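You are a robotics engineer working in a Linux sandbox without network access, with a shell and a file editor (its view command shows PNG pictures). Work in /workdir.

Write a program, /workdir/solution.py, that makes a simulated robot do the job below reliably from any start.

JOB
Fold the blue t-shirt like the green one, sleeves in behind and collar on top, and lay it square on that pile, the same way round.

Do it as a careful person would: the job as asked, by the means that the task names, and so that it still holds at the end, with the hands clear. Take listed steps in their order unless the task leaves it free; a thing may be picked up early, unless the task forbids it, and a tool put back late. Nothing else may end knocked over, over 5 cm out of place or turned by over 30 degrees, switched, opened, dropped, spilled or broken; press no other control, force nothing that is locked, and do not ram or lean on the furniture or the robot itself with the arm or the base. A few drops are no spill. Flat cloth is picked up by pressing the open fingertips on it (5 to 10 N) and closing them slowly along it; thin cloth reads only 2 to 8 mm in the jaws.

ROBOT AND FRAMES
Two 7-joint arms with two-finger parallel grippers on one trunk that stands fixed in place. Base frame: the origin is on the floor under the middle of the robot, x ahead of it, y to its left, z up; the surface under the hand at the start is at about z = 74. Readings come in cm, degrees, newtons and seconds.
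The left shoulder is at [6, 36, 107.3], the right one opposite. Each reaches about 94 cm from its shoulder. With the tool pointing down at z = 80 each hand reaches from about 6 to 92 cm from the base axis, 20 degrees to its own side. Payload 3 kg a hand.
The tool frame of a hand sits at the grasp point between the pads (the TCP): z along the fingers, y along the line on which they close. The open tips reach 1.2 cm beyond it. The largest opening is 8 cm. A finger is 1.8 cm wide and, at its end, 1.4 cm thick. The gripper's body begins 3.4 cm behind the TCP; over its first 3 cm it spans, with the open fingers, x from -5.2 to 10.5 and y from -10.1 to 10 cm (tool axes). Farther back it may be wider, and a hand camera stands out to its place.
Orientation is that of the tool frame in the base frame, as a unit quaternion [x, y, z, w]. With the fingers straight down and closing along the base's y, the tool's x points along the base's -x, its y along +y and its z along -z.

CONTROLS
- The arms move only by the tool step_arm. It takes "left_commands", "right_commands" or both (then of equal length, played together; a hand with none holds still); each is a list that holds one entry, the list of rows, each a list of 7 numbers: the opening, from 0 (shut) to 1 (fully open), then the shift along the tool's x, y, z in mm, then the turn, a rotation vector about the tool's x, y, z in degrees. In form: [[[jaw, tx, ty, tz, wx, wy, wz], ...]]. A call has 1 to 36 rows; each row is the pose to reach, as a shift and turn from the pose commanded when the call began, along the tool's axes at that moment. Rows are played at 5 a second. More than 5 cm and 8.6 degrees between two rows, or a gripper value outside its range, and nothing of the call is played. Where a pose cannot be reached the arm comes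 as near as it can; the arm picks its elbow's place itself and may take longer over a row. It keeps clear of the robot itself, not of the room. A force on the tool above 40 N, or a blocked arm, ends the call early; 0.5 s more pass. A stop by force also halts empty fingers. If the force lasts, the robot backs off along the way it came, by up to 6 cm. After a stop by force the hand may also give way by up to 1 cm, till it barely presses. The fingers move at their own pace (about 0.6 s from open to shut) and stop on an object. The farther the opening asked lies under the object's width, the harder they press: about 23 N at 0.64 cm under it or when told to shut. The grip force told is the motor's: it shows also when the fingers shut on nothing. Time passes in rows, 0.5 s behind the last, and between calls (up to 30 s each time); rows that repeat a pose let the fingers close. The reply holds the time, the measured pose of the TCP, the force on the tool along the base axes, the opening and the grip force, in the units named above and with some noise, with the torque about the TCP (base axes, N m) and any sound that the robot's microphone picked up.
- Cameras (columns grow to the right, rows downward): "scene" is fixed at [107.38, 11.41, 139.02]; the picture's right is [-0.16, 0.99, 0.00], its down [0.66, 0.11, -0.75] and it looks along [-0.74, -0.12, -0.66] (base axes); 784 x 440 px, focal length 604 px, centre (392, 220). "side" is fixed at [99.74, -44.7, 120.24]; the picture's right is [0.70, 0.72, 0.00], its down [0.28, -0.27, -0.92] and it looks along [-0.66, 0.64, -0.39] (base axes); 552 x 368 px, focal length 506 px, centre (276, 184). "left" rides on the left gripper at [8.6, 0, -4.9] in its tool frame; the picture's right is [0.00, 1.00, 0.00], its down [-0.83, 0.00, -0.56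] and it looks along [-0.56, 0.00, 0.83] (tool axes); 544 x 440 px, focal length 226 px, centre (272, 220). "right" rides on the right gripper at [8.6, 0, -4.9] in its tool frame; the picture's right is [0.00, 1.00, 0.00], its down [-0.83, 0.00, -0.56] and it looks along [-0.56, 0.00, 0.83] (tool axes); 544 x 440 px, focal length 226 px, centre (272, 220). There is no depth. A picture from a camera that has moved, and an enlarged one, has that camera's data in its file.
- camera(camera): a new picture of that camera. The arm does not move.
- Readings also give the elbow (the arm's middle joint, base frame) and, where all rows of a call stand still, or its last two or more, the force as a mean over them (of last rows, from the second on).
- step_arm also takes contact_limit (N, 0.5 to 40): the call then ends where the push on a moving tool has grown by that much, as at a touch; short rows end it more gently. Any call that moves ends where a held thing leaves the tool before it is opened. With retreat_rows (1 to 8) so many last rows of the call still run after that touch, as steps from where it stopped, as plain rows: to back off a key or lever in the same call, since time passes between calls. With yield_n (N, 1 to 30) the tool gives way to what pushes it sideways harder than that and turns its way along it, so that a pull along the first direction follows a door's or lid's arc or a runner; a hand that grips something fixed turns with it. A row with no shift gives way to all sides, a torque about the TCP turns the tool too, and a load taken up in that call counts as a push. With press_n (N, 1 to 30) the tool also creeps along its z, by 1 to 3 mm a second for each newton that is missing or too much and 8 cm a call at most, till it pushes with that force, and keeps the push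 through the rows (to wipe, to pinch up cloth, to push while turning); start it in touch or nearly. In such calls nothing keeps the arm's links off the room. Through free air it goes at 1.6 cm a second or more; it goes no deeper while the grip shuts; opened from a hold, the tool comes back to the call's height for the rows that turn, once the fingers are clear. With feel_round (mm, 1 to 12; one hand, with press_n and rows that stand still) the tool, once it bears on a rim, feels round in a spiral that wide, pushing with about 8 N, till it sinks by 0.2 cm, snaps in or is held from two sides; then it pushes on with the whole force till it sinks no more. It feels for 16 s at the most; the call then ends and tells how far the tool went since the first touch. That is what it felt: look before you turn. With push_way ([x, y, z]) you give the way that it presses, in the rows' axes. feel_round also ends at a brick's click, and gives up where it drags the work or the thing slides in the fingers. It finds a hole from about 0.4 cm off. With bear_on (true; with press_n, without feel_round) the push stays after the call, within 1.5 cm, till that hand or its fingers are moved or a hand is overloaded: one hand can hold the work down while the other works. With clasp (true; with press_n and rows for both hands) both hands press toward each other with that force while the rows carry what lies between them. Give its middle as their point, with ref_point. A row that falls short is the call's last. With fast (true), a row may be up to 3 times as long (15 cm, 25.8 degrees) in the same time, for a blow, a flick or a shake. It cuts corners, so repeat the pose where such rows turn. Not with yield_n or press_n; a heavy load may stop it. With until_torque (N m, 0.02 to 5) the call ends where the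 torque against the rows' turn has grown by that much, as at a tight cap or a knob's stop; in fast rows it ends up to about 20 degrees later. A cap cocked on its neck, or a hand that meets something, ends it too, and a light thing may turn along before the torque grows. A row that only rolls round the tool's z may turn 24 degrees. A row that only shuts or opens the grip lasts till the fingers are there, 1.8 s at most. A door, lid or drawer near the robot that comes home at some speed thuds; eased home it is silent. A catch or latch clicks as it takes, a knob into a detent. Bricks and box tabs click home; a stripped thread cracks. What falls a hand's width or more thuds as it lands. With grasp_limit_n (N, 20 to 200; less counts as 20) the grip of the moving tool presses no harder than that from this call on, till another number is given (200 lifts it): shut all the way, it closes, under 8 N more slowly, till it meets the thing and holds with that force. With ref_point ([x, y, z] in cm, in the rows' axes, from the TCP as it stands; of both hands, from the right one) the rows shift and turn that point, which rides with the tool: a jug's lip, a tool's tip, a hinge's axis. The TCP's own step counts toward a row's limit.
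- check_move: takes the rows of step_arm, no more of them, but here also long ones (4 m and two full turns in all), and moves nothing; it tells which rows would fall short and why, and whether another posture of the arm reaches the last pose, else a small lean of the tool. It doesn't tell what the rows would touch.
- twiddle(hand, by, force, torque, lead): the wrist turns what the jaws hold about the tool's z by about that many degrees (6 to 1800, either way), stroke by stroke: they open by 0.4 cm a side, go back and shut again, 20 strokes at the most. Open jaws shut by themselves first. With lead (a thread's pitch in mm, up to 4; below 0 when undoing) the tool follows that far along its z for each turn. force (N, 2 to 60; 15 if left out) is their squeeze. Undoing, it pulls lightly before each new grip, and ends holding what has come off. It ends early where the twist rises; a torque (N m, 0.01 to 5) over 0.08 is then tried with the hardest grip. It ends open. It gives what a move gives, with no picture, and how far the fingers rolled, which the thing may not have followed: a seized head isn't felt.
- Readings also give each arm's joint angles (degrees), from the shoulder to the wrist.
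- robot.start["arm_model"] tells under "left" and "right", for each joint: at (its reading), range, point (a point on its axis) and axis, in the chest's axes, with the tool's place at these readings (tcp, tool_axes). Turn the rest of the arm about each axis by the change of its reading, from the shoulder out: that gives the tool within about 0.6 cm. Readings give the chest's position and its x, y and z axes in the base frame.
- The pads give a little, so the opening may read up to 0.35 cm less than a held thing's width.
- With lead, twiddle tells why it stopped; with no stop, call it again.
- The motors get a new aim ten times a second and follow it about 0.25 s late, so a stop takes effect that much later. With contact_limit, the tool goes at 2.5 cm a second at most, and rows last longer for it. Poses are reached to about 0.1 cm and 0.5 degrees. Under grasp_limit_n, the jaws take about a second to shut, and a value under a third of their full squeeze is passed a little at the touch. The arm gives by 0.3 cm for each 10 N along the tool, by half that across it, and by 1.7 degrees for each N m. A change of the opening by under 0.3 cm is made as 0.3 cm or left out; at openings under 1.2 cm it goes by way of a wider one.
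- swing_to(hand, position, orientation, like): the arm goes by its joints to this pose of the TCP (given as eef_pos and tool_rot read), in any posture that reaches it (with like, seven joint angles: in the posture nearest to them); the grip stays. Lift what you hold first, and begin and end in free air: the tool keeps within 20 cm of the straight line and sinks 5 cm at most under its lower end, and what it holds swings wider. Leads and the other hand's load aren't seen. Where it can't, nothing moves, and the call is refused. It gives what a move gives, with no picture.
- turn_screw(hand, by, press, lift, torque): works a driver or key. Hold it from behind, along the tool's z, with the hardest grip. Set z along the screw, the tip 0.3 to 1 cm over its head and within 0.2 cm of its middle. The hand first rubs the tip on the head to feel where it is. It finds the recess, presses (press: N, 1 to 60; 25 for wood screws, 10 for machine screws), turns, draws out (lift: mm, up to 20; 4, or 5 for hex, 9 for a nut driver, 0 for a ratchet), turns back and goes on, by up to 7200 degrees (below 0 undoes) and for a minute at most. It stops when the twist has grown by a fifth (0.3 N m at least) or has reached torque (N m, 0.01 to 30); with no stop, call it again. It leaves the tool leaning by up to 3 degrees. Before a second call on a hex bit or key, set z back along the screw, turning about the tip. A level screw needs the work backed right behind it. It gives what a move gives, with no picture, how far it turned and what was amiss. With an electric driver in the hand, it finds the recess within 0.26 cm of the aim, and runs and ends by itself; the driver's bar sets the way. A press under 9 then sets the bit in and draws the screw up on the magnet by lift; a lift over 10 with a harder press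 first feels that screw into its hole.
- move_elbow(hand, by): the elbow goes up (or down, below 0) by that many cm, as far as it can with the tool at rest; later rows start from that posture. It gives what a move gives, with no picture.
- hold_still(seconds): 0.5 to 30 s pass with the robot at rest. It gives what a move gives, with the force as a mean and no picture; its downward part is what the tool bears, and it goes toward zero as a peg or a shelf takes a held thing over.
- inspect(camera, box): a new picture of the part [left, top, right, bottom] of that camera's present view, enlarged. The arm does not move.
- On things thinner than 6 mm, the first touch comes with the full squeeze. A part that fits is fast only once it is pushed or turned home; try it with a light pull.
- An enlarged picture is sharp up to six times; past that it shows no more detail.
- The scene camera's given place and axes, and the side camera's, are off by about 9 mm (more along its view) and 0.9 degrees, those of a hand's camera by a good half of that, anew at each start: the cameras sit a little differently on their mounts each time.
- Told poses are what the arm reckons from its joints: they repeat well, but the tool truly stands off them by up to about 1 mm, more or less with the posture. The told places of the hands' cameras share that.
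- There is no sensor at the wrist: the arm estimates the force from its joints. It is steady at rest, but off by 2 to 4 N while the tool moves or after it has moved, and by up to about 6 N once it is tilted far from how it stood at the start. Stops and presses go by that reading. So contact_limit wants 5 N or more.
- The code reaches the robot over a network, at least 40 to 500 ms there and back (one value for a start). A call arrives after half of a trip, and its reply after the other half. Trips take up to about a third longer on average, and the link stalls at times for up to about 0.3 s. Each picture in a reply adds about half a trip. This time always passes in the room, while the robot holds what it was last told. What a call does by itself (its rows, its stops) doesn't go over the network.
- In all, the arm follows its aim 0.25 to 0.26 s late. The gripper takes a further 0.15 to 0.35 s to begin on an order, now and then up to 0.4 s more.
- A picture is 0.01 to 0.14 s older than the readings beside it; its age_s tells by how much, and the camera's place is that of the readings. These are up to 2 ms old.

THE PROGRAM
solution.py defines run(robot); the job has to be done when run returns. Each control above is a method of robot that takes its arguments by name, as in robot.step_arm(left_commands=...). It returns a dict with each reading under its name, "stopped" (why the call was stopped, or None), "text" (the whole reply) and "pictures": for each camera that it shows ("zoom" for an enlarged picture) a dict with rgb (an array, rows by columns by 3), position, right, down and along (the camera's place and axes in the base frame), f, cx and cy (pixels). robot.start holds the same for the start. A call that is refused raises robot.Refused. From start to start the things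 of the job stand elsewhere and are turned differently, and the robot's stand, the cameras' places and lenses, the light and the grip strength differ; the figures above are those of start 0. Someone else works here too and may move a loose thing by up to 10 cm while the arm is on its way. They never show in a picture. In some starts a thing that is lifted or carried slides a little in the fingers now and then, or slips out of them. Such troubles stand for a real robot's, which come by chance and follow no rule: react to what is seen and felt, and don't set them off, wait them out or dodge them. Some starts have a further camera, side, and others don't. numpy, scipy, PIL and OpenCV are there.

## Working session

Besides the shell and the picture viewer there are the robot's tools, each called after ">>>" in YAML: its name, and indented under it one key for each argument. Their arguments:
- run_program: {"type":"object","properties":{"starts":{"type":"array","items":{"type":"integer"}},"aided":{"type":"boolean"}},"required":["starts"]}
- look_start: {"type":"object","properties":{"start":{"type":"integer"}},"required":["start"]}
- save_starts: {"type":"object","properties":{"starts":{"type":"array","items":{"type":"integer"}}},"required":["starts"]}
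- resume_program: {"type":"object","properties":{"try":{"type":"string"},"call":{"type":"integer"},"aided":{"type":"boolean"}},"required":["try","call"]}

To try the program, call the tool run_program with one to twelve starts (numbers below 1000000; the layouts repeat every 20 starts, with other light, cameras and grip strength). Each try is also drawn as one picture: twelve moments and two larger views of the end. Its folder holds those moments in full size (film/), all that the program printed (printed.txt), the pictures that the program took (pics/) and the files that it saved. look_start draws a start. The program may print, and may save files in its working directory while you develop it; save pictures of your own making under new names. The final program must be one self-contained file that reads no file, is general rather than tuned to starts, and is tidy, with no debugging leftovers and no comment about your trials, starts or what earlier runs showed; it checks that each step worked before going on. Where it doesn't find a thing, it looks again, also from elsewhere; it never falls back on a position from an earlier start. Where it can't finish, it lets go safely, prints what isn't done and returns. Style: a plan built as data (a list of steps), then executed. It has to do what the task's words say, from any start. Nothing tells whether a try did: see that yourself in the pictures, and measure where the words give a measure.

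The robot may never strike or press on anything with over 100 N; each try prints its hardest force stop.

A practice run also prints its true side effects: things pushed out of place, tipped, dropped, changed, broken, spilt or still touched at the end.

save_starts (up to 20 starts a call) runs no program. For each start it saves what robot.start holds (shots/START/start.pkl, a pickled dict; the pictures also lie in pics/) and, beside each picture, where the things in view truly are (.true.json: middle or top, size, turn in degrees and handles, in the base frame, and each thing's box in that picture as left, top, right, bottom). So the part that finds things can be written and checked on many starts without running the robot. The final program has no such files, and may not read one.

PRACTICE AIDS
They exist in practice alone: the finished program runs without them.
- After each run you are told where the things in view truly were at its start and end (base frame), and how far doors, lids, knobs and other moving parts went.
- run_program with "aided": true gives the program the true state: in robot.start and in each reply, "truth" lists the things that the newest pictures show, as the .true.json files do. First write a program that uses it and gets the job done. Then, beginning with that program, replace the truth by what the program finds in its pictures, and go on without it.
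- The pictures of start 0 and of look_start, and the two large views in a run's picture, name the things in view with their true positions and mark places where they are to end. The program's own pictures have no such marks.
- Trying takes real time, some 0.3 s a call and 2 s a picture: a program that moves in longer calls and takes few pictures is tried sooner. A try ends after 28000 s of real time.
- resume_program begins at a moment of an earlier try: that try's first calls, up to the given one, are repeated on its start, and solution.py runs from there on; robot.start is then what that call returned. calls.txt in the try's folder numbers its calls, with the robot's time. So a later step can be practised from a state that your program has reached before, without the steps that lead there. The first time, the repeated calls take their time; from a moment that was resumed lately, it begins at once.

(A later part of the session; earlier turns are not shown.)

```bash
cd /workdir; cat src/d_unfold.py
```

```text
# ---------------------------------------------------------------- the job

Grip = namedtuple("Grip", "place rot least", defaults=(0.08,))  # least: the width of enough cloth in the jaws

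# Where and how the shirt is spread. It is laid along the frame's x, from about 0 to length.
# alongside: that way runs along the table's edge, because the left hand reaches no farther in.
# lines: from where to where each hand lays the shirt in a line.
# lead_in: the path (x, height, lean) by which the stretched shirt first meets the table.
Bench = namedtuple("Bench", "frame length alongside view lines lead_in")


def bench_ahead(table, free_from, others):
    """For a table in front of the robot: the shirt is lowered before it and drawn up over the edge."""
    low = free_from + 26
    high = min(others[others > low - 15], default=low + 126) - 26
    frame = Frame(world(table, 1j * (np.clip(0, low, high) if low < high else (low + high) / 2)), table.turn)
    start = complex(14, max(free_from + 3, -19))
    lines = {"left": world(table, start + np.array([0, 55j])), "right": world(table, start + np.array([28j, 12j]))}
    return Bench(frame, 87 - abs(table.centre), False, world(frame, 19), lines,
                 [(10, 46, 30), (-5, 42, 25), (-7, 9, 10)])


def bench_alongside(table, free_from, others):
    """For a table off to the right: the shirt is touched down and laid along the edge, from right to left."""
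    nearest = local(table, flat(SHOULDER["left"])).imag
    end = min(others[others > nearest - 5], default=nearest + 10)
    frame = Frame(world(table, complex(18.3, end - 33.5)), table.turn + 84)
    start = max(free_from + 8, nearest - 46)
    lines = {"left": world(table, np.array([15 + 1j * max(start, nearest - 25), 13 + 1j * (nearest + 10)])),
             "right": world(table, np.array([39 + 1j * start, 6 + 1j * (nearest - 2)]))}
    return Bench(frame, 33, True, world(frame, 17 - 4j), lines,
                 [(10, 48, 10), (-8, 48, 10), (-8, 48, 10), (-8, 44, 10), (10, 23, 10)])


class Job:
    """What is known about the table, and the robot that works at it."""

    def __init__(self, robot):
        self.rig = Rig(robot)
        self.table = Frame(0, 0)  # on its near edge, pointing across it
        self.pile = None  # where the pile is
        self.home = None  # where it belongs, while it stands elsewhere
        self.others = np.zeros(0, complex)  # places taken by other things
        self.plan = None  # the latest view of the shirt
        self.collar = 0  # where its collar points on the bench: 0 or -180
        self.shirt = None  # how it lies, as the latest check found it
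        self.dropped = []  # where the hands last let go of it
        self.lead = None  # the place by which it has to be drawn out anew

    @property
    def bench(self):
        free_from = local(self.table, outline_points(self.pile, PILE)).imag.max()
        far_off = local(self.table, flat(SHOULDER["left"])).real < -62
        return (bench_alongside if far_off else bench_ahead)(self.table, free_from, local(self.table, self.others).imag)

    def beside(self, place, offset):
        """A place shifted along the table's axes."""
        return place + offset * cis(self.table.turn)

    def rest(self, hand):
        goal = radial(hand, self.beside(flat(SHOULDER[hand]), complex(38, SIDE[hand] * 6)), 106)
        if np.linalg.norm(self.rig.point(hand) - goal.point) > 2:
            self.rig.swing(hand, goal)

    def look(self, place, z=TABLE + 0.3, half=(22, 32)):
        """A plan of the table round a place, as the right hand sees it from above."""
        if not self.rig.holds("left"):
            self.rest("left")
        self.rig.swing("right", way("right", self.beside(place, -9), TABLE + 38, tool(self.table.turn, -10), 1.0))
        corners = [at(self.beside(place, complex(a * half[0], b * half[1])), z) for a in (-1, 1) for b in (-1, 1)]
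        return Plan(self.rig.picture("right", corners), self.table, place, z, half)

    def locate_pile(self, near):
        for shift in (0, -12j, 12j):
            pile = find_pile(self.look(self.beside(near, shift), PILE_TOP - 0.2, (24, 26)))
            if pile is not None:
                self.pile = pile
                return
        raise Failed("the green shirt is not to be seen")

    def locate_shirt(self):
        """A plan that shows the whole of the blue shirt."""
        for shift in (0, -20j, 15j, 0):
            view = local(self.table, self.bench.view) + shift
            plan = self.look(world(self.table, view), half=(26, 40))
            if plan.area(plan.shirt) < 100:
                continue
            middle = local(self.table, plan.places[plan.shirt].mean()).imag
            if abs(middle - view.imag) < 14:
                return plan
            return self.look(world(self.table, complex(view.real, np.clip(middle, -45, 22))), half=(26, 40))
        raise Failed("the blue shirt is not to be seen")

    def is_clear(self, point, rot):
        """Whether a hand in this pose keeps off the table, the pile and the other things."""
        body = hand_points(point, rot)
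        for places, top in ((outline_points(self.pile, PILE), PILE_TOP + 0.3), (self.others, TABLE + 5.6)):
            low = body[body[:, 2] < top]
            if len(places) and len(low) and abs((low[:, 0] + 1j * low[:, 1])[:, None] - places).min() < 1.3:
                return False
        return body[:, 2].min() > TABLE - 0.5


def hand_points(point, rot):
    """Points on the underside of a hand: its body, its camera and its open fingertips."""
    grid = [(x, y, -3.4) for x in (-4, 0, 4) for y in np.arange(-10, 11, 2.5)]
    grid += [(x, y, -3.4) for x in (7, 10.5) for y in (-2, 2)] + [(0, y, 1.2) for y in (-3.5, 0, 3.5)]
    return point + rot.apply(grid)


def together(stages):
    return {hand: [stage[hand] for stage in stages] for hand in stages[0]}


def survey(job):
    """Set the cameras right and find the table's edge, the pile and whatever else stands there."""
    rig, pictures = job.rig, {}
    for hand in HANDS:
        views = [rig.robot.start["pictures"][hand]]
        for place in (complex(57, SIDE[hand] * 24), complex(55, SIDE[hand] * 32)):
            rig.swing(hand, way(hand, place, TABLE + 40, tool(0, -10), 1.0))
            views.append(rig.robot.camera(camera=hand)["pictures"][hand])
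            error = mount_error(views)
            if error is not None:
                rig.mount[hand] = error
                break
        pictures[hand] = rig.corrected(hand, views[-1])
    for hand in HANDS[::-1]:
        table = find_table(Plan(pictures[hand], Frame(0, 0), complex(64, SIDE[hand] * 22), TABLE, (32, 42)))
        if table is not None and local(table, flat(SHOULDER["right"])).real > -62:
            break
    else:
        raise Failed("there is no table that the right hand reaches across")
    job.table, left_part, right_part = table, (68 + 22j) * cis(table.turn), (68 - 25j) * cis(table.turn)
    picture = pictures["left" if left_part.imag > 0 else "right"]
    job.others = find_others(Plan(picture, table, left_part, TABLE, (28, 42)))
    job.pile = find_pile(Plan(pictures["right"], table, right_part, PILE_TOP - 0.2, (28, 42)))
    if job.pile is None:
        job.locate_pile(job.beside(right_part, -10j))


# ---------------------------------------------------------------- pinching

def grips(job, plan, hand, miss, spins):
    """Ways to pinch the shirt with both fingertips on it, best first; miss rates places, spins maps spin to cost."""
    depth = plan.depth_in(plan.shirt & (plan.from_edge > 1.2))
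    usable = (depth > 0.8) & (plan.from_edge > 3) & (distance(hand, plan.places) < PINCH_REACH)
    places = plan.places[::3, ::3][usable[::3, ::3]]
    misses, found = miss(places), []
    for spin, spin_cost in spins.items():
        support = np.min([plan.sample(depth, places + 2.8j * side * cis(spin)) for side in (1, -1)], 0)
        costs = misses + spin_cost + 3 * np.clip(1.2 - support, 0, None)
        for index in np.argsort(costs)[:400:2]:
            point = at(places[index], TABLE + TOUCH)
            rots = (tool(spin, lean) for lean in (0, 10, 20))
            rot = next((rot for rot in rots if spare_reach(hand, point, rot) > 1), None)
            if rot is not None and job.is_clear(point, rot):
                found.append((costs[index], Grip(places[index], rot)))
                break
    if not found:
        raise Failed(f"the {hand} hand finds no place to pinch")
    return sorted(found, key=lambda option: option[0])


def spins_round(hand, place, wanted=None):
    """Spins that the wrist allows at a place, each with a cost for how far it is from the one wanted."""
    away = bearing(hand, place)
    spins = away - SIDE[hand] * np.arange(-60, 121, 15)
    return {spin: abs(spin - (away if wanted is None else wanted)) / (200 if wanted is None else 45) for spin in spins}


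def take(job, spots, surface=TABLE, opening=0.55, force=7.5, hover=0.3):
    """Pinch and lift a little; a hand that caught too little cloth tries again, wider and firmer."""
    rig, open_spots = job.rig, dict(spots)
    rig.move({hand: [Way(at(spot.place, surface + 9), spot.rot, opening)] for hand, spot in spots.items()})
    for share in (1, 1, 0.6):
        rig.move({hand: [Way(at(spot.place, surface + TOUCH + hover))] for hand, spot in open_spots.items()})
        rig.pinch(open_spots, opening, force)
        rig.move({hand: [Way(at(spot.place, surface + 5))] for hand, spot in open_spots.items()},
                 step=2.5, may_stop=True)
        open_spots = {hand: spot for hand, spot in spots.items() if rig.width(hand) < share * spot.least}
        if not open_spots:
            return
        opening, force = opening + 0.07, min(force + 1, 9.5)
        rig.move({hand: [Way(at(spot.place, surface + 3)), Way(jaw=opening), Way(at(spot.place, surface + 5))]
                  for hand, spot in open_spots.items()}, step=3)
    release(job, spots, surface + 3)
    raise Failed("the fingers did not catch the cloth")


def release(job, hands, z=None, jaw=0.5):
    """Let go, at the height z if one is given, and lift the hands off."""
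    rig, ways = job.rig, {}
    job.dropped = [flat(rig.point(hand)) for hand in hands]
    for hand, place in zip(hands, job.dropped):
        height = z or rig.point(hand)[2]
        ways[hand] = [Way(at(place, height)), Way(jaw=jaw), way(hand, place, height + 10, rig.aim[hand][1])]
    rig.move(ways, step=3)


def approach(job, spots):
    """Bring the hands over their spots, the right one first, since it is the one that looks."""
    for hand in sorted(spots, reverse=True):
        job.rig.swing(hand, way(hand, spots[hand].place, TABLE + 20, spots[hand].rot))


# ---------------------------------------------------------------- spreading

TWO_PARTS = 0.57  # jaws that read more than this hold more than the shirt's front and back
DIAGONAL = 42.7  # only a corner lies this far from the hand that holds the opposite one


def take_tip(job, plan, hand, tip):
    grip = grips(job, plan, hand, lambda places: abs(places - tip), spins_round(hand, tip))[0][1]
    if hand == "left":
        job.rest("right")
    approach(job, {hand: grip})
    take(job, {hand: grip}, hover=1.0)


def farthest(plan, origin):
    places = plan.places[plan.shirt & (plan.from_edge > -1)]
    if not len(places):
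        raise Failed("the blue shirt is not to be seen")
    return places[abs(places - origin).argmax()]


def lay_in_line(job, hand):
    """Let the shirt hang from one hand and lay it in a line, by the end of which the hand stays."""
    rig, (start, end) = job.rig, job.bench.lines[hand]
    here, rot = flat(rig.point(hand)), rig.aim[hand][1]
    rig.move({hand: [way(hand, here, max(TABLE + 22, rig.point(hand)[2]), rot),
                     radial(hand, start, TABLE + 56, 45), Way(), Way()]})
    rig.require_hold(hand)
    rig.move({hand: [radial(hand, end - 5 * cis(heading(end - start)), TABLE + 6), radial(hand, end, TABLE + 5)]})
    rig.require_hold(hand)


def take_single_corner(job, plan, hand, tip):
    """Pinch a tip; where two parts of the shirt come with it, try another corner."""
    avoid = job.dropped
    for tries_left in (2, 1, 0):
        take_tip(job, plan, hand, tip)
        if job.rig.width(hand) < TWO_PARTS or not tries_left:
            return
        release(job, [hand], TABLE + 3)
        avoid = avoid + [tip]
        plan = job.locate_shirt()
        tip = sharpest_corner(plan, hand, avoid)


def spin_across(bench, hand, turn):
    """The spin at which a hand's jaws close along a heading near the bench's."""
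    return turn - 90 * (1 if bench.alongside else SIDE[hand])


def carry_stretched(job, span, path, across=False, step=4.5):
    """Move both hands, span apart, along a path on the bench; across turns their jaws across the line between them."""
    bench, ways = job.bench, {hand: [] for hand in HANDS}
    turn = bench.frame.turn
    for along, height, lean in path:
        for hand in HANDS:
            place = world(bench.frame, complex(along, SIDE[hand] * span / 2))
            rot = tool(np.clip(bearing(hand, place), turn - 35, turn + 35), lean)
            if across:
                rot = tool(spin_across(bench, hand, turn), lean, turn)
            ways[hand].append(way(hand, place, TABLE + height, rot))
    job.rig.move(ways, step)
    job.rig.require_hold(*HANDS)


def lay_forward(job, span, path, across=False):
    """Draw the stretched shirt forward onto the bench: the face that trails comes to lie up."""
    first, *rest = job.bench.lead_in
    carry_stretched(job, span, [first], across)
    carry_stretched(job, span, rest + path, across)


def lay_backward(job, span):
    """Touch the stretched shirt down at the bench's end and lay it back: its other face comes to lie up."""
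    back = min(36, job.bench.length + 2)
    carry_stretched(job, span, [(14, 47, 30), (back, 47, 45), (back, 47, 45)], True, 3.5)
    carry_stretched(job, span, [(back - 3, 42, 45), (back - 22, 22, 20), (back - 39, 4, 0)], True, 3)
    release(job, HANDS, jaw=0.6)


def set_down(job):
    rig = job.rig
    low = all(job.is_clear(rig.point(hand) - 3.5 * UP, rig.aim[hand][1]) for hand in HANDS)
    release(job, HANDS, TABLE + 3.5 if low else None, 0.6)


def draw_out(job):
    """Lay the shirt in a line by one end after the other until its ends are opposite corners; lay it out by these."""
    rig, plan, hand = job.rig, job.plan, "right" if job.bench.alongside else "left"
    if plan.area(plan.shirt & (distance(hand, plan.places) < PINCH_REACH)) < 60:
        take_tip(job, plan, OTHER[hand], plan.places[plan.shirt].mean())
        let_go(job)
        plan = job.locate_shirt()
    tip, job.lead = job.lead or sharpest_corner(plan, hand, job.dropped), None
    take_tip(job, plan, hand, tip)
    for enough in [DIAGONAL] * 4 + [DIAGONAL - 1] * 2 + [DIAGONAL - 2] * 4:
        lay_in_line(job, hand)
        held = flat(rig.point(hand))
        if hand == "right":
            release(job, [hand])
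        plan = job.look(job.beside(held, -36j)) if hand == "left" else job.locate_shirt()
        tip = farthest(plan, held)
        if abs(tip - held) > enough:
            if hand == "right":
                take_tip(job, plan, "left", farthest(plan, tip))
            take_tip(job, plan, "right", tip)
            lay_forward(job, abs(flat(rig.point("right") - rig.point("left"))), [(31, 7, 10)])
            set_down(job)
            return
        if hand == "left":
            release(job, [hand])
        take_single_corner(job, plan, hand, tip)
    raise Failed("the shirt stays tangled")


def upper_grips(job, plan, lay):
    """Where to pinch both shoulders or sleeves."""
    places, corners = plan.places[plan.depth_in(plan.shirt) > 2][::5], {}

    def miss(places, side):
        crowding = np.clip(24 - abs(places - corners[-side]), 0, None) if -side in corners else 0
        return upper_corner_misses(lay, places, side) + crowding

    for side in sorted((1, -1), key=lambda side: -np.count_nonzero(miss(places, side) < 3)):
        corners[side] = places[miss(places, side).argmin()]
    sides = dict(zip(HANDS, sorted(corners, key=lambda side: -corners[side].imag)))
    slant = wrap(heading(corners[sides["left"]] - corners[sides["right"]]) - 90)
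    options = {}
    for hand, side in sides.items():
        spins = spins_round(hand, corners[side], np.clip(slant - 12 * SIDE[hand], -60, 60))
        options[hand] = grips(job, plan, hand, lambda places, side=side: miss(places, side), spins)
    pairs = sorted(((a + b, left, right) for a, left in options["left"] for b, right in options["right"]),
                   key=lambda pair: pair[0])
    for cost, left, right in pairs:
        bodies = [hand_points(at(grip.place, 0), grip.rot) for grip in (left, right)]
        apart = np.linalg.norm(bodies[0][:, None] - bodies[1], axis=2).min() > 5 and abs(left.place - right.place) > 20
        if apart and cost < 17:
            return {"left": left, "right": right}
    raise Failed("an upper corner is covered")


def lay_by_shoulders(job):
    """Lay the shirt out by its upper corners, so that its lower half lies flat."""
    lay = job.shirt
    spots = upper_grips(job, job.plan, lay)
    layers = [np.ravel(lay.layers(np.array([grip.place]))) for grip in spots.values()]
    left, right = (points[off_shirt(points) < 0.6] for points in layers)
    approach(job, spots)
    take(job, spots)
    lay_forward(job, abs(left[:, None] - right).min(), [(min(33, job.bench.length), 7, 10)])
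    set_down(job)


def cross_ways(bench, frame, along, z, half_span=13.4):
    """Poses of both hands on a line across a shirt, their jaws closing along the shirt."""
    line = Frame(world(frame, along), bench.frame.turn + wrap(frame.turn - bench.frame.turn, 180))
    return {hand: way(hand, world(line, 1j * half_span * SIDE[hand]), z, tool(spin_across(bench, hand, line.turn), 5))
            for hand in HANDS}


def lies_print_up(plan, hem):
    return np.count_nonzero(local(hem, plan.places[plan.print]).real < 27) >= 8


def shows_print(job):
    """Whether the print shows on the part of the held shirt that lies on the table."""
    plans = (Plan(job.rig.picture(hand), job.table, world(job.bench.frame, 14), TABLE, (16, 18)) for hand in HANDS)
    return any(plan.area(plan.print) > 6 for plan in plans)


def lay_by_hem(job):
    """Let the shirt hang from its hem, so that sleeves and collar fall out, and lay it down with the print up."""
    plan, hem, bench, spots = job.plan, job.shirt, job.bench, {}
    for hand, pose in cross_ways(bench, hem, 3.4, TABLE, 14).items():
        spin = spin_across(bench, hand, hem.turn)
        spots[hand] = grips(job, plan, hand, lambda places, goal=flat(pose.point): abs(places - goal),
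                            {spin + turn * SIDE[hand]: turn / 25 for turn in range(0, 81, 20)})[0][1]
    span = abs(spots["left"].place - spots["right"].place)
    approach(job, spots)
    take(job, spots)
    if not lies_print_up(plan, hem):
        end = min(35, bench.length)
        lay_forward(job, span, [(end - 9, 8, 10), (end - 7, 17, 10)], across=True)
        if bench.alongside or shows_print(job):
            carry_stretched(job, span, [(end, 7, 10)], across=True)
            set_down(job)
            job.collar = -180
            return
    lay_backward(job, span)
    job.collar = 0


def see_shirt(job):
    job.plan = job.locate_shirt()


def change_hands(job, why):
    """Have the shirt drawn out anew, so that the left hand gets the corner that the right one held."""
    job.lead = job.dropped[-1]
    raise Failed(why)


def see_corners(job):
    see_shirt(job)
    turn = job.bench.frame.turn
    job.shirt, miss = fit_lay(job.plan, turn)
    if miss > 1.12 or 25 < abs(wrap(job.shirt.frame.turn - turn)) < 118:
        raise Failed("the shirt does not lie flat enough to tell its corners")
    if job.bench.alongside and distance("left", job.shirt.place(SLEEVE_TIPS)).min() > PINCH_REACH + 3:
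        change_hands(job, "the left hand reaches neither sleeve")


def see_hem(job):
    see_shirt(job)
    job.shirt = find_hem(job.plan, job.bench.frame.turn)
    if job.shirt is None:
        raise Failed("the shirt's lower half does not lie flat")
    if job.bench.alongside and lies_print_up(job.plan, job.shirt):
        change_hands(job, "the left hand would not reach the shirt's right side")


def see_body(job):
    see_shirt(job)
    job.shirt = find_body(job.plan, job.bench.frame.turn + job.collar)
    if job.shirt is None:
        raise Failed("the shirt does not lie flat with its print up")
```

```bash
cd /workdir; cat src/f_fold.py; cat dev/hook.py; cat tmp/build.py | head -40; cat tmp/ctx.py
```

```text
# ---------------------------------------------------------------- folding

HALF = 21.2  # from the hem to the cross fold
TUCK = 8.4  # from the shirt's middle to the line at which a side is turned under
TUCK_GRIPS = {"left": -9.35, "right": 6.95}  # where the hands hold that line, from its middle toward the collar

# A push to the pile's left. On the way the pile turns by bend; halfway it is turned by swerve on top of that.
Push = namedtuple("Push", "length bend swerve")


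def pushed(start, push, share=1.0):
    """Where a pile comes to by a share of a push."""
    shares = share * np.r_[np.linspace(0.05, 0.95, 10), 1]
    turns = start.turn + push.bend * shares + 4 * push.swerve * shares * (1 - shares)
    return Frame(start.centre + 1j * push.length * share * cis(turns[:-1]).mean(), turns[-1])


def gentle(push):
    """Whether the pile follows the fingertips round the push's curves."""
    return abs(push.bend) + 4 * abs(push.swerve) <= 2.201 * abs(push.length)


def working_push(job):
    """The shortest push after which both hands reach across the pile."""
    pushes = [Push(length, np.clip(job.table.turn - 10 - job.pile.turn, -2.2 * length, 2.2 * length), swerve)
              for length in range(46) for swerve in (0, 5, 10, 15)]
    for push in sorted(filter(gentle, pushes), key=lambda push: push.length + push.swerve / 2):
        frame = pushed(job.pile, push)
        corner = at(world(frame, complex(TUCK_GRIPS["left"], -TUCK)), PILE_TOP + 3)
        if spare_reach("left", corner, tool(frame.turn, 30)) > 0 and local(job.table, frame.centre).real > 11:
            return push
    raise Failed("the pile cannot be brought within reach of both hands")


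def tuck_ways(job, frame, across, z, lean):
    """Poses of both hands on a line along a folded shirt; the nearer hand leans, to keep the arms apart."""
    near = 1 if job.bench.alongside else (1 + cis(frame.turn).real) / 2
    rots = {"left": tool(frame.turn, lean * near), "right": tool(frame.turn + 180, lean * (1 - near))}
    return {hand: way(hand, world(frame, complex(TUCK_GRIPS[hand], across)), z, rots[hand]) for hand in HANDS}


def parking_place(job):
    """Where the shirt, folded in half, waits beside the place that the pile will be brought to."""
    table = job.table
    y = local(table, pushed(job.pile, working_push(job)).centre).imag
    if job.bench.alongside:
        return Frame(world(table, complex(TUCK + 5.6, y + 24)), table.turn - 90)
    for depth in (14.5, 13, 11.5):
        park = Frame(world(table, complex(depth, y + 32)), table.turn + job.collar)
        pose = tuck_ways(job, park, -TUCK, TABLE + TOUCH, 0)["left"]
        if job.is_clear(pose.point, pose.rot) and distance("left", flat(pose.point)) < 75:
            break
    return park


def fold_in_half(job):
    """Lift the spread shirt by its middle and lay it down collar up, the lower half beneath."""
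    rig, bench, body, park = job.rig, job.bench, job.shirt, parking_place(job)
    fold = Frame(world(park, -PILE.real / 2), park.turn)
    spots = {hand: Grip(flat(pose.point), pose.rot, 0.22)
             for hand, pose in cross_ways(bench, body, HALF, TABLE + TOUCH).items()}
    approach(job, spots)
    take(job, spots)
    lift = [cross_ways(bench, body, HALF, TABLE + 30)] + [cross_ways(bench, fold, 20, TABLE + 28)] * 3
    rig.move(together(lift), step=3)
    rig.require_hold(*HANDS)
    lay = [cross_ways(bench, fold, along, TABLE + height) for along, height in ((20, 22), (2, 3.5), (0, 2.7))]
    rig.move(together(lay), step=2.5)
    release(job, HANDS, jaw=0.4)
    job.shirt = park


def see_half(job):
    plan = job.look(job.beside(job.shirt.centre, 6 if job.collar else 0), TABLE + 0.7, (22, 30))
    fold = find_half(plan, job.shirt.turn)
    if fold is None:
        raise Failed("the shirt is not folded in half neatly")
    job.shirt = Frame(world(fold, PILE.real / 2), fold.turn)


def push_pile(job, push):
    """Slide the pile with the open fingertips of the right hand against its side."""
    rig, start, side = job.rig, job.pile, np.sign(push.length)
    lean = 20 if side > 0 else 28
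    touch = PILE.imag / 2 + 0.9 * np.cos(np.radians(lean)) + 1.2 * np.sin(np.radians(lean))

    def pose(share, gap, z):
        frame = pushed(start, push, share)
        point = at(world(frame, -1j * side * (touch + gap)), z)
        rot = within_reach("right", point, tool(frame.turn + 90, lean, frame.turn + 90 * side), 0.8)
        return Way(point + 4.7 * abs(rot.apply([0, 1, 0])[2]) * UP, rot, 1.0)

    low, shares = TABLE + 1.7, np.linspace(0, 1, 5 + int(abs(push.length) / 8))
    rig.swing("right", pose(0, 3.5, TABLE + 18))
    rig.move({"right": [pose(0, 3.5, TABLE + 10)]})
    rig.move({"right": [pose(0, 3.5, low)]}, step=1.2, contact_limit=10)
    rig.move({"right": [pose(share, 0, low) for share in shares]}, step=1.5)
    rig.move({"right": [pose(1, 3, low + 0.5), pose(1, 4, TABLE + 18)]})
    job.pile = pushed(start, push)


def fetch_pile(job):
    """Bring the pile to where both hands reach over it."""
    job.locate_pile(job.pile.centre)
    push = working_push(job)
    if push.length >= 3:
        job.home = job.home or job.pile
        push_pile(job, push)


def see_both(job):
    see_half(job)
    job.locate_pile(job.pile.centre)
    if working_push(job).length >= 3:
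        raise Failed("the pile is not within reach of both hands")


def take_tuck_line(job):
    """Pinch the half-folded shirt through all its layers along the line at which its right side turns under."""
    rig, shirt = job.rig, job.shirt
    far = "left" if job.collar and not job.bench.alongside else "right"
    near = OTHER[far]
    above = tuck_ways(job, shirt, -TUCK, TABLE + 14, 25)
    job.rest(near)
    if not job.bench.alongside:
        rig.swing(far, Way(np.array([68, above[far].point[1] + SIDE[far] * 12, TABLE + 26]), tool(-170 * SIDE[far])))
    else:
        rig.swing(far, above[far]._replace(point=above[far].point + 12 * UP))
    behind = job.beside(flat(above[near].point), -9 + 12j * SIDE[near])
    rig.swing(near, way(near, behind, TABLE + 26, above[near].rot))
    rig.move({far: [above[far]]})
    for lean in (25, 31, 37):
        low = tuck_ways(job, shirt, -TUCK, TABLE + TOUCH, lean)
        if rig.can_follow(together([tuck_ways(job, shirt, -TUCK, TABLE + 9, lean), low])):
            break
    least = {"left": 0.25, "right": 0.52}  # next to the cross fold, the upper layers carry the lower ones
    take(job, {hand: Grip(flat(pose.point), pose.rot, least[hand]) for hand, pose in low.items()},
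         opening=0.66, force=8.8)


def lay_on_pile(job):
    """Lift the shirt by its right side and lay it on the pile to and fro, so that both sides end beneath it."""
    rig, shirt = job.rig, job.shirt
    pile = Frame(world(job.pile, 0.4), job.pile.turn)
    take_tuck_line(job)
    start, end = world(shirt, -1j * TUCK), world(pile, -5j)
    frames = [Frame(start + (end - start) * share, shirt.turn + (pile.turn - shirt.turn) * share)
              for share in np.linspace(0, 1, 9)]
    for turning, high, low in ((35, 35, 30), (45, 35, 30), (45, 45, 30), (45, 45, 40), (55, 55, 40), (65, 65, 45)):
        carry = [tuck_ways(job, shirt, -TUCK + 3, TABLE + 22, low)]
        carry += [tuck_ways(job, frame, 0, PILE_TOP + 35, turning) for frame in frames]
        carry += [tuck_ways(job, pile, -5, PILE_TOP + 35, high)]
        lay = [tuck_ways(job, pile, across, PILE_TOP + height, high if height > 20 else low)
               for across, height in ((-5, 31), (12, 17), (2, 12), (-5.2, 5.5), (-7.2, 3.8))]
        if rig.can_follow(together(carry + lay)):
            break
    rig.move(together(carry), step=3)
    rig.call("hold_still", seconds=2.5)
    rig.require_hold(*HANDS)
    rig.move(together(lay), step=2)
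    release(job, HANDS, jaw=0.4)
    rig.move({"left": [way("left", world(pile, -22 + 20j), TABLE + 26, tool(pile.turn, 25))]})


def see_neat(job):
    faults = fold_faults(job.look(job.beside(job.pile.centre, 3), PILE_TOP + 1.5, (20, 22)), job.pile)
    if faults:
        raise Failed("the shirt does not lie neatly on the pile: " + ", ".join(faults))


def return_pile(job):
    """Slide the pile back to where it stood."""
    def miss(values):
        push = Push(*values)
        end = pushed(job.pile, push)
        sharp = max(abs(push.bend) + 4 * abs(push.swerve) - 3 * abs(push.length), 0)
        return (abs(end.centre - job.home.centre) ** 2 + (wrap(end.turn - job.home.turn) / 6) ** 2
                + (push.swerve / 6) ** 2 + sharp ** 2)

    if job.home is not None:
        guess = [local(job.pile, job.home.centre).imag, 0, 0]
        push = Push(*optimize.minimize(miss, guess, method="Powell").x)
        if abs(push.length) > 1.5:
            push_pile(job, push)


def see_home(job):
    """Check that the pile is back, by the shirt that now tops it."""
    plan = job.look(job.pile.centre, PILE_TOP + 1.5, (24, 26))
    if plan.area(plan.shirt) < 250:
        raise Failed("the folded shirt is not to be seen")
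    job.pile = fit_box(plan.places[plan.shirt], job.pile.turn).frame
    if job.home and (abs(job.pile.centre - job.home.centre) > 3.8 or abs(job.pile.turn - job.home.turn) > 20):
        raise Failed("the pile is not back in its place")


# ---------------------------------------------------------------- setbacks

def let_go(job):
    """Lay down on the table whatever the hands hold, and take them clear."""
    rig = job.rig
    nearer_first = sorted(HANDS, key=lambda hand: local(job.table, flat(rig.point(hand))).real)
    keeper = next((hand for hand in nearer_first[::-1] if rig.holds(hand)), None)
    for hand in nearer_first:
        if hand != keeper:
            point, rot = rig.aim[hand]
            aside = way(hand, flat(point) - 6 + 8j * SIDE[hand], max(point[2] + 4, TABLE + 20), rot)
            with suppress(Failed):
                rig.move({hand: [Way(jaw=0.6), Way(point + 4 * UP), aside]})
            job.rest(hand)
    if keeper is not None:
        with suppress(Failed):
            lay_in_line(job, keeper)
        release(job, [keeper])
        job.rest(keeper)


def clear_pile(job):
    """Take the blue shirt off the pile, if it lies there, and put the pile back."""
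    top = outline_points(job.pile, PILE - 5 - 5j)
    for _ in range(2):
        plan = job.look(job.pile.centre, PILE_TOP + 1, (24, 26))
        depth = plan.sample(plan.depth_in(plan.shirt), top)
        if depth.max() < 0.5:
            break
        place = top[np.argmax(np.minimum(depth, 3) + 0.05 * local(job.pile, top).real)]
        spots = {"right": Grip(place, radial("right", place, PILE_TOP + TOUCH).rot)}
        approach(job, spots)
        take(job, spots, PILE_TOP, hover=2.0)
        let_go(job)
    job.locate_pile(job.pile.centre)
    return_pile(job)
    job.home = None


# ---------------------------------------------------------------- the plan

# Each step is checked in a picture. After a failure the work goes on with the first of the
# step's retreats that can still begin; each is used once before the shirt is drawn out anew.
Step = namedtuple("Step", "name action check retreats")

STEPS = [
    Step("look over the table", survey, see_shirt, [survey]),
    Step("draw the shirt out by two opposite corners", draw_out, see_corners, [draw_out]),
    Step("lay it out by its shoulders", lay_by_shoulders, see_hem, [lay_by_shoulders, draw_out]),
    Step("lay it out by its hem with the print up", lay_by_hem, see_body, [lay_by_shoulders, draw_out]),
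    Step("fold it in half", fold_in_half, see_half, [fold_in_half, lay_by_shoulders, draw_out]),
    Step("bring the pile within reach of both hands", fetch_pile, see_both, [fetch_pile, draw_out]),
    Step("lay the shirt on the pile with the sleeves behind", lay_on_pile, see_neat, [lay_on_pile, draw_out]),
    Step("put the pile back", return_pile, see_home, [return_pile]),
]
ACTIONS = [step.action for step in STEPS]
SETBACKS = 16
LAST_RESTART = 2200  # seconds on the robot's clock


def retreat(job, failed, used):
    """The index of the step to go on with after a failure, or None."""
    for action in failed.retreats:
        index = ACTIONS.index(action)
        if action is draw_out:
            if job.rig.state["clock"] > LAST_RESTART:
                return None
            used.clear()
            clear_pile(job)
            see_shirt(job)
            return index
        if action not in used and job.lead is None:
            with suppress(Failed):
                if action not in (survey, return_pile):
                    STEPS[index - 1].check(job)
                used.add(action)
                return index
    return None


def run(robot):
    job, index, used, setbacks = Job(robot), 0, set(), 0
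    while index is not None and index < len(STEPS):
        step = STEPS[index]
        try:
            step.action(job)
            step.check(job)
            index += 1
        except Failed as failure:
            setbacks, index = setbacks + 1, None
            with suppress(Failed):
                let_go(job)
                if setbacks <= SETBACKS:
                    index = retreat(job, step, used)
            if index is None:
                print(f"Not done: {step.name} ({failure}).")
                with suppress(Failed):
                    return_pile(job)
    with suppress(Failed):
        job.rest("right")

# ---- development hooks
import builtins, pickle, time, traceback, sys
_f=open('log.txt','w'); _t0=time.time(); _n=[0]; _calls=[0]
def log(*a): builtins.print(f'[{time.time()-_t0:5.0f}]',*a,file=_f,flush=True)
np.set_printoptions(precision=1,suppress=True,legacy='1.25')
def _r(v):
    if isinstance(v,tuple): return '('+' '.join(_r(x) for x in v)+')'
    if isinstance(v,(complex,float)): return str(np.round(v,1 if abs(v)>3 else 2))
    return str(v)
def _who():
    f=sys._getframe(2); names=[]
    while f is not None and len(names)<3:
        n=f.f_code.co_name
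        if n not in ('play','move','call','_call','_picture','_tip','picture','<lambda>','_w'): names.append(n)
        f=f.f_back
    return '<'.join(names)
_ocall=Rig.call
LIMIT=6000
def _call(self,name,**a):
    if time.time()-_t0>LIMIT: raise RuntimeError("wall limit")
    _ocall(self,name,**a)
    L=self.state
    log(f"{L['clock']:.0f}s",name[:5],_who(),*[f"{h[0]}:{np.round(L[h+'_eef_pos'],1).tolist()}F{np.round(L[h+'_force']).astype(int).tolist()}w{L[h+'_gripper_width']:.2f}q{np.round(L[h+'_joint angles']).astype(int).tolist()}".replace(' ','') for h in HANDS if h+'_commands' in a or a.get('hand')==h], L['stopped'] or '', *[l[:160] for l in L['text'].split('\n') if ':' not in l[:45] and 'joints allow' not in l])
Rig.call=_call
def _finit(self,*a):
    Exception.__init__(self,*a); log('FAILED',_who(),*a)
Failed.__init__=_finit
_ocorr=Rig.corrected
def _picture(self,hand,picture):
    p=_ocorr(self,hand,picture); _n[0]+=1; name=f'p{_n[0]:03d}'
    pickle.dump(p,open(name+'.pkl','wb')); log('PIC',name,_who())
    return p
Rig.corrected=_picture
_oplan=Plan.__init__
def _plan(self,*a,**k):
    _oplan(self,*a,**k); cv2.imwrite(f'plan{_n[0]:03d}.png',self.rgb[:,:,::-1]); log('PLAN',_n[0],a[1:],k)
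Plan.__init__=_plan
def _px(plan,p): q=(plan.corner-p)/plan.CELL; return (int(q.imag),int(q.real))
def _mark(plan,tag,res):
    im=np.ascontiguousarray(plan.rgb[:,:,::-1])
    if tag=='fit_lay':
        lay=res[0]
        pts=np.concatenate([np.linspace(a,b,30) for a,b in zip(CUT,np.roll(CUT,-1))])
        for m,p in zip(pts,lay.place(pts)):
            cv2.circle(im,_px(plan,p),0,(0,0,255) if local(lay.crease,world(lay.frame,m)).real>0 else (0,255,255),-1)
    elif isinstance(res,Frame):
        for a,b in ((-16j,16j),(0,22),(22-16j,22+16j)): cv2.line(im,_px(plan,world(res,a)),_px(plan,world(res,b)),(0,255,255),1)
    cv2.putText(im,tag+' '+(f'{res[1]:.2f}' if tag=='fit_lay' else _r(res)),(3,32),0,0.4,(0,0,0))
    cv2.imwrite(f'see{_n[0]:03d}.png',im)
def _wrap(name,mark=False):
    f=globals()[name]
    def _w(*a,**k):
        r=f(*a,**k); log('SEE',name,_r(r))
        if mark: _mark(a[0],name,r)
        return r
    globals()[name]=_w
for _name in ('fit_lay','find_hem','find_body','find_half','fold_faults'): _wrap(_name,True)
for _name in ('find_pile','parking_place','retreat','shows_print','find_edge','sharpest_corner'): _wrap(_name)
_ofar=farthest
def farthest(job,plan,origin):
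    r=_ofar(job,plan,origin); log('LINE',round(abs(r-origin),1)); return r
_ogrips=grips
def grips(job,plan,hand,*a,**k):
    r=_ogrips(job,plan,hand,*a,**k); c,g=r[0]
    d=flat(g.rot.apply([0,1,0]))
    for name in (f'plan{_n[0]:03d}.png',f'see{_n[0]:03d}.png'):
        import os
        if os.path.exists(name):
            im=cv2.imread(name); cv2.line(im,_px(plan,g.place-2.8*d),_px(plan,g.place+2.8*d),(0,0,255),2); cv2.imwrite(name,im)
    log('GRIP',hand,round(c,1),np.round(g.place,1),round(heading(d)-90)); return r
_ofollow=Rig.can_follow
def _follow(self,ways):
    r=_ofollow(self,ways); log('FOLLOW',r); return r
Rig.can_follow=_follow
def _step(s):
    def _w(job): log('STEP',s.name); s.action(job)
    return s._replace(action=_w)
STEPS[:]=[_step(s) for s in STEPS]
_orun=run
def run(robot):
    try: _orun(robot)
    except Exception: log(traceback.format_exc())
    log('END')
"""Fold the blue t-shirt like the green one and leave it square on the pile.

Units are cm, degrees and newtons. Places on the table are complex numbers x + iy.
"""
from collections import namedtuple
from contextlib import suppress

import cv2
import numpy as np
from scipy import ndimage, optimize, stats
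from scipy.spatial.transform import Rotation

HANDS = ("left", "right")
SIDE = {"left": 1, "right": -1}
OTHER = {"left": "right", "right": "left"}
SHOULDER = {"left": np.array([6.0, 36.0, 107.3]), "right": np.array([6.0, -36.0, 107.3])}
TABLE = 74.0
PILE_TOP = TABLE + 4.2
TOUCH = 1.6  # height of the TCP over a surface on which the fingertips rest
PINCH_REACH = 84.0  # how far from its shoulder a hand can pinch at the table
UP = np.array([0.0, 0.0, 1.0])


class Failed(Exception):
    """A step did not do what it should."""


# ---------------------------------------------------------------- geometry

def cis(degrees):
    return np.exp(1j * np.radians(degrees))


def heading(vector):
    return np.degrees(np.angle(vector))


def wrap(degrees, period=360):
    return (degrees + period / 2) % period - period / 2

import sys,glob,json,numpy as np,cv2,os
G={'__name__':'s'}; exec(''.join(open(f).read() for f in sorted(glob.glob('/workdir/src/[a-f]_*.py'))),G); globals().update({k:v for k,v in G.items() if k[0]!='_'})
def load(f):
    j=json.load(open(f[:-4]+'.json')); j['rgb']=cv2.imread(f)[:,:,::-1].copy()
    for k in ('position','right','down','along'): j[k]=np.array(j[k],float)
    return j
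def mounts(run):
    out={}
    for h in HANDS:
        fs=sorted(glob.glob(f'/workdir/runs/{run}/pics/00?_{h}.png')); e=mount_error([load(f) for f in fs]); out[h]=(e[0].round(3).tolist(),round(float(e[1]),4))
    return out
if __name__=='__main__':
    for r in sys.argv[1:]: print(r,mounts(r))
```

```bash
cd /workdir; cat tmp/mock.py; cat tmp/ends.py; cat tmp/sum.py; ls shots runs | head -120; nproc
```

```text
import sys,glob,pickle,re,numpy as np,os
from scipy.spatial.transform import Rotation as R
src=sys.argv[1] if len(sys.argv)>1 else '/workdir/solution.py'
os.makedirs('/tmp/mockrun',exist_ok=True); os.chdir('/tmp/mockrun')
def make(seq,runname,short=False):
    G={'__name__':'sol'}; exec(open(src).read(),G)
    pic=lambda n: pickle.load(open(f'/workdir/runs/{runname}/p{n:03d}.pkl','rb'))
    class Robot:
        class Refused(Exception): pass
        def __init__(s):
            s.s=dict(clock=0,stopped=None,text='')
            for h,y in (('left',24),('right',-20)):
                s.s.update({h+'_eef_pos':[58,y,106],h+'_tool_rot':[0,1,0,0],h+'_gripper_width':8.0,h+'_force':[0,0,0],h+'_joint angles':[0]*7})
            s.start=dict(s.s,pictures={'left':pic(1),'right':pic(2)})
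        def step_arm(s,**a):
            for h in ('left','right'):
                if h+'_commands' in a:
                    rows=np.array(a[h+'_commands'][0]); assert 1<=len(rows)<=36 and (rows[:,0]>=0).all() and (rows[:,0]<=1).all(),rows
                    d=np.diff(np.r_[np.zeros((1,7)),rows],axis=0); assert np.linalg.norm(d[:,1:4],axis=1).max()<=50
                    r=R.from_quat(s.s[h+'_tool_rot']); row=rows[-1]
                    s.s[h+'_eef_pos']=(np.array(s.s[h+'_eef_pos'])+r.apply(row[1:4]/10)).tolist()
                    s.s[h+'_tool_rot']=(r*R.from_rotvec(row[4:],degrees=True)).as_quat().tolist()
                    s.s[h+'_gripper_width']=8*row[0] if row[0]>0 else (s.s[h+'_gripper_width'] if s.s[h+'_gripper_width']<1 else np.random.choice([0.0,0.4,0.54,0.54,0.54,0.7]))
            s.s['clock']+=2; return dict(s.s)
        def swing_to(s,hand,position,orientation,like):
            s.s[hand+'_eef_pos']=position; s.s[hand+'_tool_rot']=orientation; return dict(s.s)
        def check_move(s,**a): return dict(text='ok')
        def _p(s):
            f=sys._getframe(); names=[]
            while f: names.append(f.f_code.co_name); f=f.f_back
            for k in seq:
                if k in names:
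                    v=seq[k]; n=v.pop(0) if len(v)>1 else v[0]; return pic(n)
            raise KeyError(names)
        def camera(s,camera): return dict(pictures={camera:s._p()})
        def inspect(s,camera,box): return dict(pictures={'zoom':s._p()})
    G['mount_error']=lambda v:(np.zeros(3),0.0)
    G['run'](Robot())
    if os.path.exists('log.txt'): print(''.join(l for l in open('log.txt') if re.search('STEP|FAILED|SEE (retreat|shows|fold)|Trace|Error|File|END',l)))
np.random.seed(int(sys.argv[2]) if len(sys.argv)>2 else 0)
make(dict(locate_pile=[19,21],clear_pile=[11],survey=[1,2],shows_print=[8],see_corners=[6,15],see_hem=[7,16],see_body=[8,17],see_both=[20],see_half=[18],see_neat=[22],see_home=[23],take_single_corner=[13],draw_out=[4,5],see_shirt=[3]),'033_start39')
make(dict(locate_pile=[52,54],clear_pile=[13],survey=[1,2],shows_print=[50],see_corners=[48],see_hem=[49],see_body=[50],see_both=[53],see_half=[51],see_neat=[53],see_home=[53],take_single_corner=[45],draw_out=[4,7],see_shirt=[3]),'033_start32')
import sys,glob,json,numpy as np,cv2,os
G={'__name__':'s'}; exec(open('/workdir/solution.py').read(),G); globals().update({k:v for k,v in G.items() if k[0]!='_'})
def load(f):
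    j=json.load(open(f[:-4]+'.json')); j['rgb']=cv2.imread(f)[:,:,::-1].copy()
    for k in ('position','right','down','along'): j[k]=np.array(j[k],float)
    return j
tiles=[]
for run in sorted(glob.glob(f'/workdir/runs/{sys.argv[1]}_start*')):
    fs=sorted(glob.glob(run+'/pics/*zoom.png'),key=lambda f:int(os.path.basename(f).split('_')[0]))
    p=load(fs[-1]); z=PILE_TOP+1.5
    c=p['position']+(lambda d:d*(z-p['position'][2])/d[2])(p['along']+p['right']*(p['rgb'].shape[1]/2-p['cx'])/p['f']+p['down']*(p['rgb'].shape[0]/2-p['cy'])/p['f'])
    pl=Plan(p,flat(c),z,(26,26)); c=pl.places[pl.shirt].mean(); pl=Plan(p,c,z,(17,17))
    places=pl.places[pl.shirt]; box=fit_box(places,0); ob=local(box.frame,places)
    out=np.maximum(abs(ob.real)-box.length/2,abs(ob.imag)-box.width/2)
    ext=np.ptp(np.percentile(ob.real,[.3,99.7])),np.ptp(np.percentile(ob.imag,[.3,99.7]))
    print(os.path.basename(run),'turn %.1f box %.1f x %.1f ext %.1f x %.1f stick %.1f front %.1f'%(box.frame.turn,box.length,box.width,*ext,np.percentile(out,99.9),local(box.frame,pl.places[pl.print]).imag.mean()))
    Plan.CELL=0.1; im=np.ascontiguousarray(Plan(p,c,z,(17,17)).rgb[:,:,::-1]); Plan.CELL=0.2
    cv2.putText(im,os.path.basename(run),(3,14),0,0.5,(0,0,0)); tiles.append(im)
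while len(tiles)%4: tiles.append(0*tiles[0])
cv2.imwrite('/workdir/tmp/v.jpg',np.vstack([np.hstack(tiles[i:i+4]) for i in range(0,len(tiles),4)]))
import re,sys,glob
for d in sorted(glob.glob(f'/workdir/runs/{sys.argv[1]}_start*'),key=lambda d:int(d.split('start')[-1])):
    out=[];pic=''
    for l in open(d+'/log.txt'):
        t=l[1:6].strip()
        if ' PLAN ' in l: pic=l.split('PLAN')[1].split()[0]
        if 'step_ take<' in l:
            name=re.search(r'take<(\w+)',l).group(1)
            out.append({'take_tip':'t','lay_by_shoulders':'S','lay_by_hem':'M','fold_in_half':'H','take_tuck_line':'P'}.get(name,name)+'/'.join(h+w[1:] for h,w in re.findall(r'([lr]):\[[^ ]*?w([\d.]+)',l)))
        if 'LINE' in l: out.append('>%.0f'%float(l.split()[-1]))
        if 'FAILED' in l: out.append('FAIL('+' '.join(l.split('FAILED')[1].split()[1:])[:70]+')')
        if 'release<lay_toward' in l: out.append('TOWARD')
        if 'SEE' in l:
            n=l.split('SEE')[1].split()[0]
            if n=='fit_lay': out.append(f'[fit{pic} {l.split()[-1][:-1]}]')
            elif n in('find_hem','find_body','find_half'): out.append(f'[{n[5:]}{pic}{"-" if "None" in l else "+"}]')
            elif n=='fold_faults': out.append(f'[neat{pic} {l.split("fold_faults")[1].strip()}]')
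            elif n=='fall_back': out.append(f'->{l.split()[-1]} @{t}'+('\n   ' if l.split()[-1]=='1' else ''))
        if 'Traceback' in l or 'END' in l: out.append(l.strip()[:25])
    print(d.split('/')[-1],' '.join(out))
runs:
002_start0
003_start0
004_start0
005_start0
006_start0
007_start0
008_start0
009_start0
010_start0
011_start0
011_start1
011_start2
011_start3
012_start0
013_start0
014_start0
015_start0
016_start0
017_start0
018_start0
019_start0
020_start0
021_start0
022_start0
023_start0
024_start0
024_start16
025_start0
026_start0
027_start1
027_start10
027_start12
027_start16
027_start2
027_start3
027_start4
027_start5
027_start6
027_start7
027_start8
027_start9
028_start0
029_start0
030_start0
031_start0
031_start1
031_start10
031_start12
031_start16
031_start19
031_start2
031_start3
031_start4
031_start5
031_start6
031_start9
032_start0
032_start3
032_start5
032_start9
033_start20
033_start21
033_start22
033_start23
033_start24
033_start25
033_start26
033_start29
033_start30
033_start32
033_start36
033_start39
034_start40
034_start43
034_start45
034_start47
034_start48
034_start50
034_start53
034_start54
034_start55
034_start56
034_start57
034_start58
035_start11
036_start60
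036_start61
036_start62
036_start63
036_start64
036_start65
036_start66
036_start67
036_start69
036_start70
036_start72
036_start79
037_start70

shots:
0
1
10
11
12
13
14
15
16
17
18
19
2
3
4
5
6
7
8
2
```

>>> look_start:
  start: 11

```text
clock: 0.0
left_eef_pos: [62.92, -1.2, 108.03]
left_tool_rot: [0.0, 1.0, 0.0, 0.0]
left_force: [0.0, 0.0, 0.0]
left_ft_torque: [0.0, 0.0, 0.0]
left_gripper_width: 8.0
left_gripper_force: 0.1
left_joint angles: [28.5, 23.6, 5.8, 84.9, -2.4, 71.7, 34.5]
left_elbow: [23.3, 25.68, 133.01]
right_eef_pos: [35.04, -51.7, 104.6]
right_tool_rot: [0.0, 1.0, 0.0, 0.0]
right_force: [0.0, 0.0, 0.0]
right_ft_torque: [0.0, 0.0, 0.0]
right_gripper_width: 8.0
right_gripper_force: 0.1
right_joint angles: [-30.2, -38.6, 1.8, 158.2, 1.3, 60.3, -29.5]
right_elbow: [-5.3, -29.09, 137.22]
chest position: [-0.02, -0.01, 107.31]
chest axes: [[1.0, 0.0, 0.0], [0.0, 1.0, 0.0], [0.0, 0.0, 1.0]]
pictures: runs/038_start11/pics/000_scene.png, runs/038_start11/pics/000_right.png, runs/038_start11/pics/000_left.png, runs/038_start11/pics/000_side.png
```

View /workdir/runs/038_start11/pics/000_scene.png

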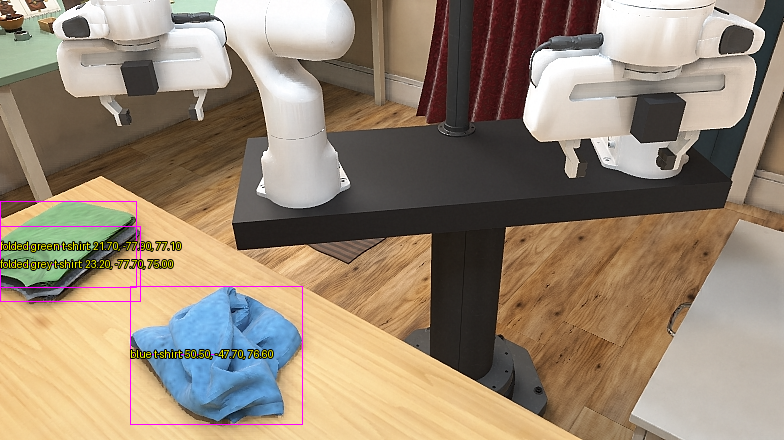

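```bash
cd /workdir; ls runs/035_start11 runs/035_start11/pics shots/11 shots/11/pics; cat runs/035_start11/printed.txt; cat shots/11/pics/000_scene.true.json
```

```text
runs/035_start11:
pics

runs/035_start11/pics:
000_left.json
000_left.png
000_right.json
000_right.png
000_scene.json
000_scene.png
000_side.json
000_side.png

shots/11:
pics
start.pkl

shots/11/pics:
000_left.json
000_left.png
000_left.true.json
000_right.json
000_right.png
000_right.true.json
000_scene.json
000_scene.png
000_scene.true.json
000_side.json
000_side.png
000_side.true.json
{"time_s": 0.0, "things": [{"name": "blue t-shirt", "centre": [50.5, -47.7, 76.6], "corners": [[40.7, -45.2, 77.1], [46.2, -60.5, 74.7], [61.8, -46.3, 74.8], [49.1, -36.1, 74.5]], "top_z": 81.3, "own_corners": [[50.6, -49.6, 74.1], [54.4, -44.1, 74.1], [56.8, -40.6, 74.5], [46.5, -56.8, 74.1]], "lies_open": 0.24, "neck": [60.9, -42.9, 74.1], "box": [130, 286, 302, 424]}, {"name": "folded green t-shirt", "centre": [21.7, -77.9, 77.1], "size": [18.9, 22.9, 2.1], "yaw": -119.0, "tilt": 0, "foot_top_z": [76.1, 78.2], "box": [0, 201, 136, 287]}, {"name": "folded grey t-shirt", "centre": [23.2, -77.7, 75.0], "size": [18.9, 22.9, 2.1], "yaw": -122.0, "tilt": 0, "foot_top_z": [73.8, 76.2], "box": [0, 226, 140, 301]}]}cat: runs/035_start11/printed.txt: No such file or directory
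```

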